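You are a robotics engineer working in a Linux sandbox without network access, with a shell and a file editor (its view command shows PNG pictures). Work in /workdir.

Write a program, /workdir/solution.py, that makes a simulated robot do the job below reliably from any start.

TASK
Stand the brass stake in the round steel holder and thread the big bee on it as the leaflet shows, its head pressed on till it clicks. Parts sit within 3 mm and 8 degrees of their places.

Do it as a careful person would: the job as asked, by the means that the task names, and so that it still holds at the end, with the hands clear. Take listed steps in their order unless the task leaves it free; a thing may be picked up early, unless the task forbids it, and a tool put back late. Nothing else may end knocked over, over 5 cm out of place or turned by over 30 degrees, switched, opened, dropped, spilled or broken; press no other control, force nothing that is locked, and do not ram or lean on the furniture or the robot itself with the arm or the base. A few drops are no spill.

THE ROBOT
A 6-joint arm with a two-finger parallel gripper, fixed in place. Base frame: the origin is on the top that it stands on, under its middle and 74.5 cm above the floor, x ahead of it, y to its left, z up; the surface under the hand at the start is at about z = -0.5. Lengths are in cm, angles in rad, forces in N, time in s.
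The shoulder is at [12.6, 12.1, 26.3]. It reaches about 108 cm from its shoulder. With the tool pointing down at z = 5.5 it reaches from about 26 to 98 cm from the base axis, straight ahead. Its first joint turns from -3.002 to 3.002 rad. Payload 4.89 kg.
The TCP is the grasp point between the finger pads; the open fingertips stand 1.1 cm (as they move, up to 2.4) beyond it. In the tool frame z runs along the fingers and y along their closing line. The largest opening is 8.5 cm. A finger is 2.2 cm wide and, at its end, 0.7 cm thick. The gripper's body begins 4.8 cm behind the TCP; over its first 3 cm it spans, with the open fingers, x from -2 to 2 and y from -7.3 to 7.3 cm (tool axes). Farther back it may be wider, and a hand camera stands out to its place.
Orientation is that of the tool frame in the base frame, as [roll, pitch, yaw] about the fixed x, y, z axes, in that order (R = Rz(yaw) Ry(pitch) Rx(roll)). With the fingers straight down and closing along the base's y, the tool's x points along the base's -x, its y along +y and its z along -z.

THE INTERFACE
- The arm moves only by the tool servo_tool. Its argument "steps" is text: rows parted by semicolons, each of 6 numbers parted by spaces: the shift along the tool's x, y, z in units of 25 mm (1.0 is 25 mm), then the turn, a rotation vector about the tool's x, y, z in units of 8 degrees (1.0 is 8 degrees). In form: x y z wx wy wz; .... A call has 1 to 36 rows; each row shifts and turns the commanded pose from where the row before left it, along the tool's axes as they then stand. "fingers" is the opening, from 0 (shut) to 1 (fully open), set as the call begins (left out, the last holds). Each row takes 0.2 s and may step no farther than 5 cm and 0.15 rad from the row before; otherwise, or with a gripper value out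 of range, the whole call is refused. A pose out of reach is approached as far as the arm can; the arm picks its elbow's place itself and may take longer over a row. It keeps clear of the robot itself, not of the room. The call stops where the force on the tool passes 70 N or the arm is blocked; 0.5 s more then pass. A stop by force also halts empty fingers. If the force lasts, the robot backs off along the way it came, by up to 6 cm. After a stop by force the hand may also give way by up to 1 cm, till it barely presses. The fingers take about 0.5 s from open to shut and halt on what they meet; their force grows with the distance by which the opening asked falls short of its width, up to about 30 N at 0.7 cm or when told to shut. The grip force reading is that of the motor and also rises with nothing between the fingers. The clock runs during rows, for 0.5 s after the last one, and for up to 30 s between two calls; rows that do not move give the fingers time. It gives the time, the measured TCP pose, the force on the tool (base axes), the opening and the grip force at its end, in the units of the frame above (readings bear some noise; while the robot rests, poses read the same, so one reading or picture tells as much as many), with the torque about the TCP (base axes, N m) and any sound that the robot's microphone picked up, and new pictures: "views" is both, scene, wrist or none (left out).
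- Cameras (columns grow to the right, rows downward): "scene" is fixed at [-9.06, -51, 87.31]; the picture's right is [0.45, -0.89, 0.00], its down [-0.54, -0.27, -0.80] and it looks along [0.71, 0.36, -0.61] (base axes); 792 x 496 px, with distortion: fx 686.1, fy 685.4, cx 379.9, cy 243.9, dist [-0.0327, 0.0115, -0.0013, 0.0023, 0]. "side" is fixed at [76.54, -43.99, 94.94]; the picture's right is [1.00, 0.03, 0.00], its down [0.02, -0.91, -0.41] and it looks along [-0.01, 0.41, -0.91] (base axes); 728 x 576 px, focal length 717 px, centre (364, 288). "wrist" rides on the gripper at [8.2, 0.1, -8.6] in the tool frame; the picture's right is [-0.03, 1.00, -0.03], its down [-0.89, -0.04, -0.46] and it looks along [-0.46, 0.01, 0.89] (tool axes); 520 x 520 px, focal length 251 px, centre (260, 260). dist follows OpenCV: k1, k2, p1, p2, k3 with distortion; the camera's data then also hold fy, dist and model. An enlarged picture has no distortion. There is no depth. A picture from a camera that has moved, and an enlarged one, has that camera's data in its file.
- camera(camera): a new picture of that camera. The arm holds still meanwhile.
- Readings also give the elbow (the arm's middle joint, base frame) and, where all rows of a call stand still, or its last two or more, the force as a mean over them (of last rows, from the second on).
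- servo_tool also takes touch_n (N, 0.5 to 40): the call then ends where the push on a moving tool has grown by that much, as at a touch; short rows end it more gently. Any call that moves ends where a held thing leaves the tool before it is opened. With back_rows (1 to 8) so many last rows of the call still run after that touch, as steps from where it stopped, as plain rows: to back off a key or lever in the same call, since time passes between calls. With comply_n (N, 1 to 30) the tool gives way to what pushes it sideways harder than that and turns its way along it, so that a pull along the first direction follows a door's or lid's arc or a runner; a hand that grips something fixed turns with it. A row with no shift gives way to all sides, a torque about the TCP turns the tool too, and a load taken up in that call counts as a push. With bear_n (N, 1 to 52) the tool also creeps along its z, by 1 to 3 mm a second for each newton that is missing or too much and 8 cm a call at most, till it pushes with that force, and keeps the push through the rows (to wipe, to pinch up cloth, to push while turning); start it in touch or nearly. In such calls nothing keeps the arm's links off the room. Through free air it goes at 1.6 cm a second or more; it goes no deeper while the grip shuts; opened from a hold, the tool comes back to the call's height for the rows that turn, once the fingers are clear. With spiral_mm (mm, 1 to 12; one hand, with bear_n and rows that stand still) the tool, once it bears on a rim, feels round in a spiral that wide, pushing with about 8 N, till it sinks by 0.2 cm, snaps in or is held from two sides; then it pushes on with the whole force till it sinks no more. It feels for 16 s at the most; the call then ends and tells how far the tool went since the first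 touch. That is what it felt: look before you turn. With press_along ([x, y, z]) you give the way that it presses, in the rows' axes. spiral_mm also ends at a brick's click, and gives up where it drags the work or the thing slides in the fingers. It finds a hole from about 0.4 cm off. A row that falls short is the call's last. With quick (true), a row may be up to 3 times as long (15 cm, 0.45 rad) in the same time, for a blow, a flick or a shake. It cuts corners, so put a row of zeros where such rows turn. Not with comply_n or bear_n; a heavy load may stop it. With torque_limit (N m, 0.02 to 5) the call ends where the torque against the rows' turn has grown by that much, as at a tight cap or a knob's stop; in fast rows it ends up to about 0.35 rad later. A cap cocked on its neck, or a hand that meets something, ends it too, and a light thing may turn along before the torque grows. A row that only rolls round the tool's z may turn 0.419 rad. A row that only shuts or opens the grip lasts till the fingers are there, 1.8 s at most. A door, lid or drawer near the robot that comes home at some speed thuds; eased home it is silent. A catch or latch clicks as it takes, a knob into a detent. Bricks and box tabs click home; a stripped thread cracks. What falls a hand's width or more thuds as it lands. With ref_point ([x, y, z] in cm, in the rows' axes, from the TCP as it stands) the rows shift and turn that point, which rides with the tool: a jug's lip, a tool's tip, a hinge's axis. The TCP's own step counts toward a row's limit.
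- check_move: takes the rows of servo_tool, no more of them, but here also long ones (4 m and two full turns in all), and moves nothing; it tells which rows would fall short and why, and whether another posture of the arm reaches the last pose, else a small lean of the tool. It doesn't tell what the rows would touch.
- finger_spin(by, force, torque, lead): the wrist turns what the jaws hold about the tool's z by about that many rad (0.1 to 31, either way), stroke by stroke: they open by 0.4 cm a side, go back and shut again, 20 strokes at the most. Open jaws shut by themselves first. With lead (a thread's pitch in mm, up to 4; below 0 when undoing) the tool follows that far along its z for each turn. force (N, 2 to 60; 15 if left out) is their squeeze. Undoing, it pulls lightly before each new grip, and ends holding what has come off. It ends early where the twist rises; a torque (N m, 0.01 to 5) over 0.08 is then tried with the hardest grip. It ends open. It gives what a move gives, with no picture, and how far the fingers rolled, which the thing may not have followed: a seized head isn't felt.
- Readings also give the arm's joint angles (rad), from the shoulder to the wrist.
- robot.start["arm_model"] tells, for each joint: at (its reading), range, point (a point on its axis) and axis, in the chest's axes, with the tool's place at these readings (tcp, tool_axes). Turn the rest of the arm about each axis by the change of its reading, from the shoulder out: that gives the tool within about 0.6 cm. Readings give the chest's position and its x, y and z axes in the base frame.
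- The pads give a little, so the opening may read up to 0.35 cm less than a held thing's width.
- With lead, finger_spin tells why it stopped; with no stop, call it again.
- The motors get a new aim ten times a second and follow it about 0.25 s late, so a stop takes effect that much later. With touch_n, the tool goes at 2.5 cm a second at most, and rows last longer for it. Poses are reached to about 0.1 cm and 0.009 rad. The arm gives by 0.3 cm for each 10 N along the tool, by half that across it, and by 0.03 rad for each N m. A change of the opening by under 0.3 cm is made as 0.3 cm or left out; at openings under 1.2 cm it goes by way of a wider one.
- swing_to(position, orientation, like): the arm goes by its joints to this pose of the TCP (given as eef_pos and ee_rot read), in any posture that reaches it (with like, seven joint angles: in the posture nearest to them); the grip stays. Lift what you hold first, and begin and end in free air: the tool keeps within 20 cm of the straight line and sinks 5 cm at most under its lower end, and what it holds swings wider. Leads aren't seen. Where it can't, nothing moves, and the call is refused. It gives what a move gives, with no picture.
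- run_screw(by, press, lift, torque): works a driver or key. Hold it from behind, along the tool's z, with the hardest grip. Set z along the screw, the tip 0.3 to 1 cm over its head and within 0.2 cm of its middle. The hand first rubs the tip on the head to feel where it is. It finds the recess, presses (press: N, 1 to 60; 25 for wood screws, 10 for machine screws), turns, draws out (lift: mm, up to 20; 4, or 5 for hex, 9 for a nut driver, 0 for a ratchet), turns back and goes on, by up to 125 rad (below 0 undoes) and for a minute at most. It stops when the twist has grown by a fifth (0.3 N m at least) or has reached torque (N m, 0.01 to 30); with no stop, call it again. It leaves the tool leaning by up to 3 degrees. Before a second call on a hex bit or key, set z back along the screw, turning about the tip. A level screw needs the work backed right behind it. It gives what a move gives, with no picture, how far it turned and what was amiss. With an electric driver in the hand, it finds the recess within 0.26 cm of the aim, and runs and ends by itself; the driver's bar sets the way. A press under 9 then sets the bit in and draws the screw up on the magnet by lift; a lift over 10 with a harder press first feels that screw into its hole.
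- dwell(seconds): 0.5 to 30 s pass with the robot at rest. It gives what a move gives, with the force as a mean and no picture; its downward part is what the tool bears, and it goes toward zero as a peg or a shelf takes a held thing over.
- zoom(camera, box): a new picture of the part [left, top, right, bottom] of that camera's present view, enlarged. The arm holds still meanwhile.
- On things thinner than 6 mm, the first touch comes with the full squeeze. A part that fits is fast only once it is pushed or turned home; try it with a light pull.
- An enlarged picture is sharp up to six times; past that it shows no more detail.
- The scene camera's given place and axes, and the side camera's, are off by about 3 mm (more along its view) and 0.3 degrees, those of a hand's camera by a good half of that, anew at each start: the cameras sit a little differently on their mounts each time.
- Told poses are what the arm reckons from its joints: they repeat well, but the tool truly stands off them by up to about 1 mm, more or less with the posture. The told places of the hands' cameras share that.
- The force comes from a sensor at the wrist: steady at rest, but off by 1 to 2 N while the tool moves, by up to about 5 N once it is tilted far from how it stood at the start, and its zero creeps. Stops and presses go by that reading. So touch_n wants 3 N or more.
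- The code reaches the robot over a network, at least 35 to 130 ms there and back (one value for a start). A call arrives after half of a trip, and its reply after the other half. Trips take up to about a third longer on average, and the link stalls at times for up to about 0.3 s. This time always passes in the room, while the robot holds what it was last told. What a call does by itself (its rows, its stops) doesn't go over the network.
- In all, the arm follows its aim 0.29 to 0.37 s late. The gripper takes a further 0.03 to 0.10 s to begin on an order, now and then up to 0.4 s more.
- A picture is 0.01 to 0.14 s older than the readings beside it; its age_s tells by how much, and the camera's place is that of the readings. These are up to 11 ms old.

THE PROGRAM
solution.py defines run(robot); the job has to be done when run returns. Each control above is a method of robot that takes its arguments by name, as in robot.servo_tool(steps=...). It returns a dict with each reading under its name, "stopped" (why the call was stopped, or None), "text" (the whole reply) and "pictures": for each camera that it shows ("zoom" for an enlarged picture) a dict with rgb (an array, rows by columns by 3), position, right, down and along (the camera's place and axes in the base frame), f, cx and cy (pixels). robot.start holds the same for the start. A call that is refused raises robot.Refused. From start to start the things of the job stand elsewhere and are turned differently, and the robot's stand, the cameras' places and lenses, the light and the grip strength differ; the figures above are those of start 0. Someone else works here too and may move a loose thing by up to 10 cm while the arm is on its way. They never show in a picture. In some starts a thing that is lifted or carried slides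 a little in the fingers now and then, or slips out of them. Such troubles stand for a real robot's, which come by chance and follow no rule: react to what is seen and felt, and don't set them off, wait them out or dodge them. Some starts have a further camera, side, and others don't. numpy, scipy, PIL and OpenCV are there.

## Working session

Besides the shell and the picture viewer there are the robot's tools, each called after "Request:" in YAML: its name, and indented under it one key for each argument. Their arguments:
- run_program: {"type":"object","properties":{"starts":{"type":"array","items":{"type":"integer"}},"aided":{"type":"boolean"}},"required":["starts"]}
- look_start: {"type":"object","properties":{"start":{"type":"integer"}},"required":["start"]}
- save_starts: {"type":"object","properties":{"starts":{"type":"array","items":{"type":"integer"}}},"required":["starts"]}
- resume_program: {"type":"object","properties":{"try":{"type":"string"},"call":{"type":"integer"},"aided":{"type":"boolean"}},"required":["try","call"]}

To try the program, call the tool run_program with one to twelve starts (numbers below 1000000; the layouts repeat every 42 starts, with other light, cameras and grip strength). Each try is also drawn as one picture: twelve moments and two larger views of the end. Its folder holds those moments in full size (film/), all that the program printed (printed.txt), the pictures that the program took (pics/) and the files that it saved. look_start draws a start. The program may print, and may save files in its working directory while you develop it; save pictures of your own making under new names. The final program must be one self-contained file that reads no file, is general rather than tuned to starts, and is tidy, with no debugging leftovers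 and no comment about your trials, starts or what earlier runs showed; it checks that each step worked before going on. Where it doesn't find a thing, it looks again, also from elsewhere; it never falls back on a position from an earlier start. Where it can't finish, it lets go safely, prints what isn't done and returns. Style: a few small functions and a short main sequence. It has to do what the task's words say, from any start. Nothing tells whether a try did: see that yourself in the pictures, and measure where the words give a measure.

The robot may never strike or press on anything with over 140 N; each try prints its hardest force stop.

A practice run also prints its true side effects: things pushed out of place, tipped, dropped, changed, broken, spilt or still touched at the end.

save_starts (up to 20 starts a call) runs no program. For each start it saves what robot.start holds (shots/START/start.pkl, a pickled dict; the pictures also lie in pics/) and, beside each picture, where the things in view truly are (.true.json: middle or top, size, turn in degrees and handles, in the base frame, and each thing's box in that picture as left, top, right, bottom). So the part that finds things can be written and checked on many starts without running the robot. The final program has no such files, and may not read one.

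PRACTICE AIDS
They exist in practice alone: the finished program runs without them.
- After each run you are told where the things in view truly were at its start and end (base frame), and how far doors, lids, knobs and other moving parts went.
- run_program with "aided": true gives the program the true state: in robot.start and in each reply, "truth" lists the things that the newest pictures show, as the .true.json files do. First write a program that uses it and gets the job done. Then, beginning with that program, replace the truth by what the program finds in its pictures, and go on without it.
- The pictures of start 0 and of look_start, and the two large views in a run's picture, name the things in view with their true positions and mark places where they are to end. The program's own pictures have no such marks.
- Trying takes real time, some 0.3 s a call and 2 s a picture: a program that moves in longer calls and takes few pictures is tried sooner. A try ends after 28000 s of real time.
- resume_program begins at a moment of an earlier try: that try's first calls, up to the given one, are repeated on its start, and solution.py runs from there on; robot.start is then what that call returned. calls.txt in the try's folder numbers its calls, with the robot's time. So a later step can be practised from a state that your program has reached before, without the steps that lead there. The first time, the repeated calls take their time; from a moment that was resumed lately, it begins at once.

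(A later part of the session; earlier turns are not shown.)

```bash
cd /workdir && sed -n 941,1401p solution.py
```

```text
        score -= 3 * np.exp(-np.square((tools - mishap) / (0.6, 0.6, 0.6, 6)).sum((1, 2)))
    able = (spare > 0.4) & (abs(roll) < 2.98) & (abs(swing(tools)) < MOST_SWING)
    able &= (lean < 1.2) & (abs(tools[:, 2, 1]) < 0.15)
    gap = np.min([bench.clearance(t, opening, others) for t in [tools[able]] + way_up(tools[able])], axis=0)
    score[able] += np.where(gap > 0, 3 * np.minimum(gap - 1, 0), -np.inf)
    return np.where(able, score, -np.inf)


def is_clear(bench, tools):
    """Whether the hand can pass through these poses with the thing that it holds."""
    others, held = balls_of(bench.things + bench.bee()), balls_of(map(bench.arm.held.carried_by, tools))
    return (abs(posture(tools)[2]).max() < 3 and bench.clearance(tools, bench.arm.width, others).min() > 0.8
            and bench.gaps(held, others).min() > 0.2 and (held[:, 2] - held[:, 3]).min() > bench.height + 1)


def low_route(bench, goal):
    """Poses that bring the held thing above a tool pose, keeping it low for as long as the way is clear."""
    start = bench.arm.tool
    way = (goal - start)[:3, 3]
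    for rise, share in itertools.product((0, 2, 4, 7, 11, 15, 20), (0.8, 0.6, 0.4, 0.2, 0)):
        top, turned_hand = max(rise, way[2] + 2), shifted(goal, way * [share - 1, share - 1, -1])
        corners = [shifted(start, rise * UP), shifted(turned_hand, rise * UP), shifted(turned_hand, top * UP),
                   shifted(goal, (top - way[2]) * UP)]
        tools = within_reach(np.concatenate([path(a, b, 3.0) for a, b in zip(corners, corners[1:])]), 0.35)
        if is_clear(bench, tools):
            return [within_reach(corners[0], 0.35), *tools]
    return way_up(start) + crossing(start, goal) + way_up(goal)[::-1]


def seat_level(bench, kind):
    """Where along the stake the next part belongs."""
    if kind in (STAKE, HEAD):
        return TIP if kind is HEAD else 0.0
    return COLLAR_TOP + sum(2 * part.rest_height() for part in bench.parts) + kind.rests[0]


def seats(bench, kind):
    """The poses in the stake's frame that the next part may have; the head faces the way the wings do."""
    turns = [bearing(part.frame[:3, 0]) for part in bench.parts if part.kind is WINGS and kind is HEAD] or TURNS
    return np.array([pose(seat_level(bench, kind) * UP, turn * UP) for turn in turns])


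def righted(thing):
    """A thing on the table, turned as far toward upright as the hand can turn it at one go."""
    turn = np.radians(min(thing.tilt(), 93)) * heading(bearing(thing.frame[:3, 2]) - np.pi / 2)
    raised = Thing(thing.kind, nudged(thing.frame, np.r_[0, 0, 0, turn]))
    return raised.carried_by(pose((raised.rest_height() - thing.rest_height()) * UP))


def plan(bench, thing, early):
    """The way to grasp a thing next, and where to set it down if it cannot go straight to its seat.

    If it is too early to mount it, it will have to get there past the bee that stands by then.
    """
    leans = LEANS[LEANS <= 0] if thing.is_planted() else LEANS  # else the fingers would hide the stake's foot
    kind, ways = thing.kind, list(itertools.product(TURNS, leans))
    grips = inv(thing.frame) @ np.array([grasp_pose(thing, *way) for way in ways])
    skews = np.array([skew(thing, turn) for turn, _ in ways])
    square = np.where(skews > 0, -np.inf, 0)
    now = then = balls_of(bench.things + bench.bee())

    def rated(places, others, askew=False):
        return np.reshape([rating(bench, p @ grips, opening_for(kind, askew), others) for p in places], (-1, len(ways)))

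    if kind is STAKE or thing.tilt() < 15:
        there = square + rated(bench.socket() @ seats(bench, kind), balls_of(bench.loose()))
        stops, then = [None] * len(there), bench.in_the_end() if early else now
    else:
        stops = bench.free_places(righted(thing))
        there = square + rated(stops, now)
    scores = there + rated([thing.frame], then)
    if scores.max(initial=-np.inf) < -5 and not thing.is_planted():
        here = np.maximum(square + rated([thing.frame], now), rated([thing.frame], now, askew=True) - 4 * skews)
        here[:, skews > {WINGS: 0.55, HEAD: 1.6}.get(kind, 1.1)] = -np.inf
        handier = bench.free_places(thing)
        onward = (rated(handier, then) + there.max(0, initial=-np.inf)).max(1, keepdims=True)
        stops, scores = stops + handier, np.r_[scores, here + rated(handier, now) + onward - 1]
    if not np.isfinite(scores).any():
        return None, None
    stop, way = np.unravel_index(scores.argmax(), scores.shape)
    return ways[way], stops[stop]


# ---------------------------------------------------------------- checking by sight

PERCH = 0.55  # how far above its seat the head rests on the stake's tip before it is pressed


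def stack_shape(parts):
    """What shows of the stake and the topmost of its parts."""
    if not parts:
        return stake_top_shape
    top = parts[-1]
    shape = placed(hub_shape if top.kind is WINGS else top.kind.shape, top.frame)
    if top.kind is HEAD:
        return shape
    if top.kind is WINGS:  # their brass hub hardly shows against the yellow bead below
        shape = together(shape, placed(turned(FLAT_PROFILE), parts[-2].frame))
    return together(shape, rod_shape(top.frame[2, 3] + top.rest_height(), TIP - 0.3), tip_shape)


def sight_part(pics, stake, part):
    """How well a part shows on the stake. The stake's frame is turned along with the wings, and so are the seats."""
    frame, winged = stake.frame @ part.frame, part.kind is WINGS
    wobble = freedom((0.05, 0.05, 0.05), (0.1, 0.1, 0.3 * winged), frame)[::-1]
    guesses = frame @ np.array(spun(np.eye(4), 12 if winged else 1))
    seen, quality = match(pics, wing_ends_shape if winged else part.kind.shape, guesses, wobble, tries=3)
    if winged and quality > 0.3:
        stake.frame = stake.frame @ pose(turn=bearing((inv(frame) @ seen)[:3, 0]) * UP)
    return quality


def sight_stake(bench, stake, parts=()):
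    """Measure how the stake stands, and see that the topmost of its parts sits in its place."""
    shown = [part for part in parts if part.kind is WINGS or part is parts[-1]]
    points = apply(stake.frame, np.r_[[TIP * UP], balls_of(shown)[:, :3] if parts else [COLLAR_TOP * UP]])
    start = bench.arm.tool
    for back, aside in ((2, 5.5), (5, 8)):
        pics = bench.stereo(start, back, aside, points)
        frame, quality = match(pics, stack_shape(parts), [stake.frame], SWAY)
        if quality > 0.3 and abs(frame[2, 3] - stake.rest_height() - bench.height) < 0.4:
            stake.frame = frame
            qualities = [quality] + [sight_part(pics, stake, part) for part in shown]
            if qualities[-1] > 0.3:
                return
    raise Trouble(f"the {parts[-1].kind.name if parts else 'stake'} is not seen in its place")


def sight_perched(bench, head):
    """Measure the stake by a head that is only partly on; gives how far the head has tipped toward a wing."""
    stake, guess = bench.stake.frame, bench.stake.frame @ shifted(head.frame, PERCH * UP)
    pics = bench.stereo(bench.arm.tool, 2, 5.5, guess[:3, 3])
    seen, _ = match(pics, skull_shape, [guess], freedom((1.5, 1.5, 0.3)))
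    guesses = [seen @ pose(turn=(0.15 * a, 0.15 * b, 0)) for a in range(-1, 2) for b in range(-2, 3)]
    seen, quality = match(pics, head_shape, guesses, np.roll(freedom([0.1] * 3, (0.1, 0.1, 0.15)), 3, 0), len(guesses))
    if quality < 0.3 or abs(seen[2, 3] - guess[2, 3]) > 0.9 or is_warm(pics[0], seen[:3, 3], HEAD.radius, bench.tone):
        raise Trouble("the head is not seen on the stake")
    axis = unit(apply(seen, -PERCH * UP) - stake[:3, 3])
    bench.stake.frame = nudged(stake, np.r_[0, 0, 0, np.cross(stake[:3, 2], axis)])
    return guess[:3, 0] @ (seen[:3, 2] - axis)


def sight_fallen(bench, stake):
    """Measure how a fallen stake lies, perhaps with one end propped up."""
    pics = bench.stereo(bench.arm.tool, 2, 5.5, balls_of([stake])[:, :3])
    shape, guesses = placed(stake_shape, pose(-COLLAR * UP)), spun(stake.frame @ pose(COLLAR * UP), 150)
    seen, _ = match(pics[:1], shape, guesses, freedom((2.5, 2.5, 0), (0, 0, 0.1)), tries=4)
    ray = unit(pics[0]["position"] - seen[:3, 3])
    nearer, pitch = np.r_[3.5 * ray, 0, 0, 0], np.r_[0, 0, 0, 0.1 * unit(np.cross(ray, seen[:3, 2]))]
    guesses = [nudged(seen, n * pitch) for n in range(-4, 5)]
    seen, quality = match(pics[::-1], shape, guesses, np.r_[[nearer, pitch], freedom([0.1] * 3, [0.02] * 3)], tries=4)
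    if quality < 0.35:
        raise Trouble("the stake is no longer where it was seen")
    stake.frame = seen @ pose(-COLLAR * UP)


def slides(held):
    """The ways in which a thing may have slid and tipped between the pads."""
    if held.kind is STAKE:
        shifts, tips = -np.arange(-0.6, 3.4, 0.3)[:, None] * held.frame[:3, 2], np.linspace(-0.3, 0.3, 7)
    else:
        shifts, tips = np.arange(-0.6, 0.7, 0.2)[:, None] * UP, [0] if held.kind is HEAD else np.linspace(-0.2, 0.2, 5)
    return [pose(turn=(0, tip, 0)) @ pose(shift) for shift in shifts for tip in tips]


def turn_by_feelers(pic, head):
    """A head's pose, turned about its own axis to where its feelers show."""
    across = np.kron((1, 0), [pic["right"], pic["down"]])
    skull, _ = match([pic], skull_shape, [head], across * [[0.2], [0.5]])
    modes = np.r_[across * [[0.15], [0.1]], freedom((0, 0, 0), (0.03, 0.03, 0.1), head)]
    seen, quality = match([pic], together(feelers_shape, feeler_ends_shape), skull @ YAWS[np.arange(-7, 8)], modes, 4)
    return head @ pose(turn=bearing((inv(head) @ seen)[:3, 0]) * UP) if quality > 0.35 else head


def sight_held(arm):
    """Measure how the held thing sits in the fingers, where it may have slid; False if it isn't seen."""
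    kind, pivot = arm.held.kind, arm.tool @ pose(1.5 * UP)
    thing = arm.held.carried_by(arm.tool)
    pics = [arm.look(balls[:, :3], 2.8) for balls in np.array_split(balls_of([thing]), 1 + (kind is STAKE))]
    if kind is HEAD:
        thing.frame = turn_by_feelers(pics[0], thing.frame)
    shape = placed(kind.shape, inv(pivot) @ thing.frame)
    swivel = 0.25 * (kind is WINGS) * thing.frame[:3, 2]
    swivel = [np.r_[np.cross(swivel, (pivot - thing.frame)[:3, 3]), swivel]]
    tight = freedom((0.1, 0.1, 0), (0.02, 0.03, 0.02), pivot)[[1, 0, 2, 3, 4]]
    loose = freedom((0.7, 0.1, 0.3), (0.02, 0.06, 0.02), pivot)[[0, 4, 1, 2, 3, 5]]
    in_place = match(pics, shape, [pivot], np.r_[swivel, tight])
    slid = match(pics, shape, pivot @ slides(arm.held), np.r_[loose, swivel], tries=4)
    seen, quality = slid if slid[1] > in_place[1] + 0.12 else in_place
    if quality > 0.35:
        arm.held.frame = inv(arm.tool) @ seen @ inv(pivot) @ thing.frame
    return quality > 0.35


# ---------------------------------------------------------------- steps

def best_pose(bench, opening, *stages):
    """Which choice is best, given for each stage of a step the tool pose of each choice."""
    scores = sum(rating(bench, np.array(tools), opening, balls_of(bench.things)) for tools in stages)
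    if not np.isfinite(scores).any():
        raise Trouble("there is no room for the hand")
    return scores.argmax()


def feel_table(bench):
    """Take the table's height from the things on it, then more closely from a light touch."""
    arm = bench.arm
    spots = list(bench.free_spots())
    bench.height = np.median([thing.frame[2, 3] - thing.rest_height() for thing in bench.things])
    tools = [hand_pose(spot + (bench.height + fingertip(2)) * UP, turn, 0) for spot in spots for turn in TURNS]
    tool = tools[best_pose(bench, 2, tools)]
    arm.travel(shifted(tool, 6 * UP), fingers=2 / 8.5)
    if arm.move(shifted(tool, UP), touch_n=5):
        arm.move(shifted(tool, -UP), step=0.12, touch_n=4)
    felt = arm.tool[2, 3] - fingertip(arm.width)
    if arm.reply["stopped"] and abs(felt - bench.height) < 0.6:
        bench.height, bench.height_doubt = felt, 0.1


def approach(bench, thing, way):
    """Go above a thing and measure it; False if it turns out to need another grasp."""
    planned, tilt, opening = grasp_pose(thing, *way), thing.tilt(), opening_for(thing.kind, skew(thing, way[0]))
    bench.arm.travel(shifted(planned, 5 * UP), bench.is_cramped(thing), fingers=opening / 8.5)
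    if thing.is_planted():
        sight_stake(bench, thing)
    elif thing.kind is STAKE:
        sight_fallen(bench, thing)
    else:
        bench.look_again(thing)
    needed = grasp_pose(thing, *way)
    roomy = bench.clearance(needed[None], opening, balls_of(bench.things + bench.bee()))[0] > -0.2
    alike = norm((needed - planned)[:3, :3]) < 0.2 and abs(thing.tilt() - tilt) < 10
    return roomy and alike and posture(needed)[1] > 0.25


def pick(bench, thing, way):
    """Take hold of a thing from above it, and lift it."""
    arm, kind, goal, askew = bench.arm, thing.kind, grasp_pose(thing, *way), skew(thing, way[0])
    arm.go(shifted(goal, (5 if kind is STAKE else 3.5) * UP), touch_n=10)
    arm.move(goal, touch_n=5)
    if norm((arm.tool - goal)[:3, 3]) > 0.25:
        raise Trouble(f"the fingers met something on their way to the {kind.name}")
    arm.grip(0)
    if arm.width < kind.radius or abs(arm.width - 2 * kind.radius) > (2 if askew else 0.3):
        arm.grip(max(opening_for(kind, askew), arm.width + 0.5))
        raise Trouble(f"the fingers missed the {kind.name}")
    off_centre = apply(inv(arm.tool), thing.grip_point()) * [0, 1, 0]
    arm.held, arm.taken_from = thing.carried_by(pose(-off_centre) @ inv(arm.tool)), thing.frame
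    arm.go(shifted(arm.tool, 3.5 * (thing.frame[:3, 2] if thing.is_planted() else UP)), step=1.0)
    if thing.is_planted():
        sight_held(arm)


def carry(bench, goal):
    bench.arm.go(*low_route(bench, goal), within_reach(goal, 0.3))


def put_down(bench, place):
    """Set the held thing down and rise from it; gives the thing as it was left."""
    arm, goal = bench.arm, bench.arm.holding(place)
    hover = (3.5 if arm.held.kind is STAKE else 2) * UP
    carry(bench, shifted(goal, hover))
    sight_held(arm)
    goal = arm.holding(place) if arm.held.kind is STAKE else shifted(goal, (place - goal @ arm.held.frame)[:3, 3])
    arm.go(shifted(goal, hover))
    arm.move(goal, touch_n=4)
    if (arm.tool - goal)[2, 3] > 0.7 and place is not arm.taken_from:
        arm.go(shifted(goal, 2 * hover))
        raise Trouble(f"something lies where the {arm.held.kind.name} was to be set down")
    thing = arm.release()
    arm.go(*way_up(arm.tool)[:1], step=1.0)
    return Thing(thing.kind, place)


def fetch(bench, thing, early=False):
    """Get a part into the fingers so that it can be mounted, setting it down on the way if need be.

    If it is too early for that, only stand it where it can be reached when its turn comes.
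    """
    bench.settle()
    bench.things.remove(thing)
    for _ in range(6):
        way, stop = plan(bench, thing, early)
        if early and stop is None:
            return bench.things.append(thing)
        if way is None:
            break
        grip = inv(thing.frame) @ grasp_pose(thing, *way)
        if approach(bench, thing, way):
            pick(bench, thing, way)
            if stop is None:
                return None
            # The hand keeps its planned pose, even if the thing proved to be rolled about its own axis.
            thing = put_down(bench, min(stop @ YAWS, key=lambda place: norm(bench.arm.holding(place) - stop @ grip)))
    raise Trouble(f"no grasp suits the {thing.kind.name}")


def lay_out(bench, kinds):
    """Before the bee is in the way, see that the parts still to come are upright and within reach."""
    for kind in dict.fromkeys(kinds):
        for thing in bench.known(kind)[:kinds.count(kind)]:
            fetch(bench, thing, early=True)


def press(arm, home, axis, rocks=()):
    """Push the head down the axis bit by bit, till it has clicked and bears, or won't go on or slides in the grip."""
    touch, rocks = None, iter(rocks)
    arm.move(home, touch_n=4)
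    for _ in range(40):
        left = (arm.tool - home)[:3, 3] @ axis
        level = left + GIVE * arm.push
        touch = level if touch is None or arm.push < 4 else touch
        sliding = arm.held and touch - level > 0.15
        if left < -1.2 or (arm.push > 9 if arm.clicked else arm.push > 45 or sliding):
            break
        if arm.push > 19:
            home = next(rocks, np.eye(4)) @ home
        arm.move(shifted(home, (left - 0.15) * axis))
    clicked = arm.clicked
    for _ in range(3):
        if arm.push > 5:
            arm.move(shifted(arm.tool, 1.3 * GIVE * arm.push * axis))
    if arm.clicked and not clicked:
        press(arm, home, axis)


def insert(bench, seat):
    """Bring the held part over its seat, lower it in and let it go."""
    arm, kind = bench.arm, bench.arm.held.kind
    entry = HOLE_DEPTH if kind is STAKE else TIP + kind.rests[0] - seat[2, 3]
    doubt = 0.45 if kind is STAKE else 0.2  # about its lower end, toward and away from the camera

    def above(height):
        return arm.holding(bench.socket() @ shifted(seat, height * UP))

    carry(bench, above(entry + 1.5))
    for shift, quarter in ((0, 0), (0, 0), (doubt, 2), (doubt, 0), (0.2, 1), (0.2, 3)):
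        if bench.stake:
            sight_stake(bench, bench.stake, bench.parts)
        else:
            bench.look_again(bench.find(HOLDER))
        if not sight_held(arm):
            raise Trouble(f"the {kind.name} sits badly in the fingers")
        aside = shift * heading(bearing(arm.tool[:3, 0]) + quarter * np.pi / 2)
        arm.go(above(entry + 1.5), shifted(above(entry + 0.4), aside))
        mouth, clear = above(entry), within_reach(above(entry + 2), 0.15)
        with suppress(Trouble):  # if it slips now, it may well fall into place
            if kind is HEAD:
                arm.tare()
                press(arm, above(0), bench.socket()[:3, 2])
            else:  # no deeper than keeps the stake's tip off the palm
                arm.move(shifted(above(max(entry - 6, 0.12)), aside), touch_n=4)
        if arm.held and (mouth - arm.tool)[2, 3] > (0.5 if kind is HEAD else 1.2):
            arm.release()
        arm.go(clear)
        if not arm.held:
            return
    raise Trouble(f"the {kind.name} does not go into its place")


def press_from_above(bench, head):
    """Right a head that is only partly on and press on its crown, with its feelers flat between the pads."""
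    arm, pitch = bench.arm, sight_perched(bench, head)
    seat = bench.stake.frame @ head.frame
    tipped = seat @ pose(turn=(0, pitch, 0))
    grips = np.array([hand_pose((PERCH + 1.1) * UP, turn, lean) @ pose((0.7 * np.sign(lean), 0, -fingertip(0)))
                      for turn in (0, np.pi) for lean in LEANS])
    grip = grips[best_pose(bench, 1.6, seat @ grips, tipped @ grips)]
    arm.travel(shifted(tipped @ grip, 2.5 * UP), fingers=1.6 / 8.5)
    arm.tare()
    arm.move(tipped @ grip, touch_n=4)
    arm.grip(0)
    arm.move(seat @ grip)
    rocks = [seat @ pose(turn=(0, -np.copysign(0.05, pitch) * n, 0)) @ inv(seat) for n in (1, 1, -3, -1, 5, -3)]
    press(arm, seat @ pose(-PERCH * UP) @ grip, seat[:3, 2], rocks)
    arm.grip(opening_for(HEAD))
    arm.go(within_reach(shifted(arm.tool, 2 * UP), 0.15))


def confirm(bench, part):
    """See that a part sits in its place, if need be from another side, and count it in."""
    arm, stake = bench.arm, bench.stake or Thing(STAKE, bench.socket())
    parts = [] if part.kind is STAKE else bench.parts + [part]
    bench.mishaps.append(arm.tool)
    try:
        sight_stake(bench, stake, parts)
    except Trouble:
        views = [hand_pose(apply(stake.frame, (TIP + 5) * UP), turn, lean) for turn in TURNS for lean in LEANS]
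        arm.travel(views[best_pose(bench, arm.width, views)])
        sight_stake(bench, stake, parts)
    bench.stake, bench.parts = stake, parts


def mount(bench, kind):
    """Fetch the next part, put it in its place and see that it sits there."""
    fetch(bench, bench.find(kind))
    options = seats(bench, kind)
    tools = bench.arm.holding(bench.socket() @ options)
    part = Thing(kind, options[best_pose(bench, opening_for(kind), tools)])
    insert(bench, part.frame)
    for _ in range(3):
        if kind is HEAD and not bench.arm.clicked:
            press_from_above(bench, part)
    confirm(bench, part)
    if kind is HEAD and not bench.arm.clicked:
        raise Stuck("the head does not click")


def clear_hands(bench):
    if bench.arm.held:
        put_down(bench, bench.arm.taken_from)
    bench.arm.go(*way_up(bench.arm.tool))


def note_setback(bench, trouble):
    print(f"Setback: {trouble}.")
    bench.mishaps.append(bench.arm.goal)


def get_to_know(bench):
    """Find the table, the things on it and its height."""
    for _ in range(3):
        try:
            bench.face_table()
            bench.survey()
            bench.find(HOLDER)
            return feel_table(bench)
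        except (Trouble, bench.arm.robot.Refused) as trouble:
            note_setback(bench, trouble)
    raise Stuck("the table could not be looked over")


def keep_trying(bench, kind, *later):
    """Mount a part; after a mishap, put it back, look over the table again and start anew."""
    bench.mishaps.clear()
    for attempt in range(8):
        try:
            if attempt:
                clear_hands(bench)
                bench.survey(kind)
            if not bench.stake:
                bench.search(kind, *later, HOLDER)
            if attempt or not bench.parts:
                lay_out(bench, later)
            return mount(bench, kind)
        except (Trouble, bench.arm.robot.Refused) as trouble:
            note_setback(bench, trouble)
    raise Stuck(f"the {kind.name} could not be put in its place")


def run(robot):
    bench, to_do = Bench(Arm(robot)), list(LEAFLET_ORDER)
    try:
        get_to_know(bench)
        while to_do:
            keep_trying(bench, *to_do)
            del to_do[0]
    except Stuck as reason:
        print(f"Not done: {reason}. Not in place: {', '.join(kind.name for kind in to_do)}.")
    with suppress(Trouble, robot.Refused):
        clear_hands(bench)
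```

```bash
cd /workdir && head -c 700 runs/065_start12610/calls.txt; echo; echo ...; ls runs/065_start12610; for d in runs/064_* runs/065_*; do echo "$d notdone=$(grep -c 'Not done' $d/printed.txt) setbacks=$(grep -c Setback $d/printed.txt) thud=$(grep -ci thud $d/calls.txt) leant=$(grep -ci leant $d/calls.txt) click=$(grep -ciE 'snap|click' $d/calls.txt)"; done; cat runs/064_*/printed.txt runs/065_*/printed.txt | sort | uniq -c
```

```text
1 0.1 s camera
2 0.2 s camera
3 1.4 s servo_tool
4 4.7 s servo_tool
5 6.5 s servo_tool
6 9.8 s servo_tool
7 10.9 s servo_tool
8 11.0 s zoom
9 11.1 s zoom
10 12.0 s zoom
11 12.3 s zoom
12 12.4 s zoom
13 12.7 s zoom
14 12.9 s zoom
15 13.1 s zoom
16 13.3 s zoom
17 13.6 s zoom
18 15.4 s zoom
19 17.3 s zoom
20 19.2 s zoom
21 21.1 s zoom
22 22.9 s zoom
23 26.5 s servo_tool
24 29.2 s servo_tool
25 29.3 s zoom
26 29.6 s zoom
27 29.8 s zoom
28 31.8 s zoom
29 32.0 s zoom
30 32.2 s zoom
31 32.4 s zoom
32 35.9 s servo_tool
33 38.5 s servo_tool
34 38.6 s zoom
35 38.8 s zoom
36 39.0 s zoom
37 39.3 s zoom
38 39.5 s zoom
39 41.3 s zoom
40 44.8 s servo_tool
41 47.4 s servo_tool
42 47.5 s zoom
43 50.1 s servo
...
calls.txt
film
film.png
pics
printed.txt
solution.py
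runs/064_start8433 notdone=0 setbacks=1 thud=0 leant=0 click=0
runs/064_start8434 notdone=0 setbacks=1 thud=0 leant=0 click=0
runs/064_start8435 notdone=0 setbacks=0 thud=0 leant=0 click=0
runs/064_start8436 notdone=0 setbacks=1 thud=0 leant=0 click=0
runs/064_start8437 notdone=0 setbacks=1 thud=0 leant=0 click=0
runs/064_start8438 notdone=0 setbacks=1 thud=0 leant=0 click=0
runs/064_start8439 notdone=0 setbacks=2 thud=0 leant=0 click=0
runs/064_start8440 notdone=0 setbacks=0 thud=0 leant=0 click=0
runs/064_start8441 notdone=0 setbacks=1 thud=0 leant=0 click=0
runs/065_start12600 notdone=0 setbacks=0 thud=0 leant=0 click=0
runs/065_start12601 notdone=0 setbacks=0 thud=0 leant=0 click=0
runs/065_start12602 notdone=0 setbacks=1 thud=0 leant=0 click=0
runs/065_start12603 notdone=0 setbacks=1 thud=0 leant=0 click=0
runs/065_start12604 notdone=0 setbacks=0 thud=0 leant=0 click=0
runs/065_start12605 notdone=0 setbacks=1 thud=0 leant=0 click=0
runs/065_start12606 notdone=0 setbacks=1 thud=0 leant=0 click=0
runs/065_start12607 notdone=0 setbacks=1 thud=0 leant=0 click=0
runs/065_start12608 notdone=0 setbacks=1 thud=0 leant=0 click=0
runs/065_start12609 notdone=0 setbacks=0 thud=0 leant=0 click=0
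runs/065_start12610 notdone=0 setbacks=3 thud=0 leant=0 click=0
runs/065_start12611 notdone=0 setbacks=0 thud=0 leant=0 click=0
      1 Setback: no grasp suits the head.
      1 Setback: the fingers missed the black flat bead.
      1 Setback: the fingers missed the tail bead.
      2 Setback: the fingers missed the yellow flat bead.
      3 Setback: the head is no longer where it was seen.
      1 Setback: the pair of wings slipped out of the fingers.
      4 Setback: the tail bead is no longer where it was seen.
      2 Setback: the yellow flat bead is no longer where it was seen.
      2 Setback: the yellow flat bead slipped out of the fingers.
```

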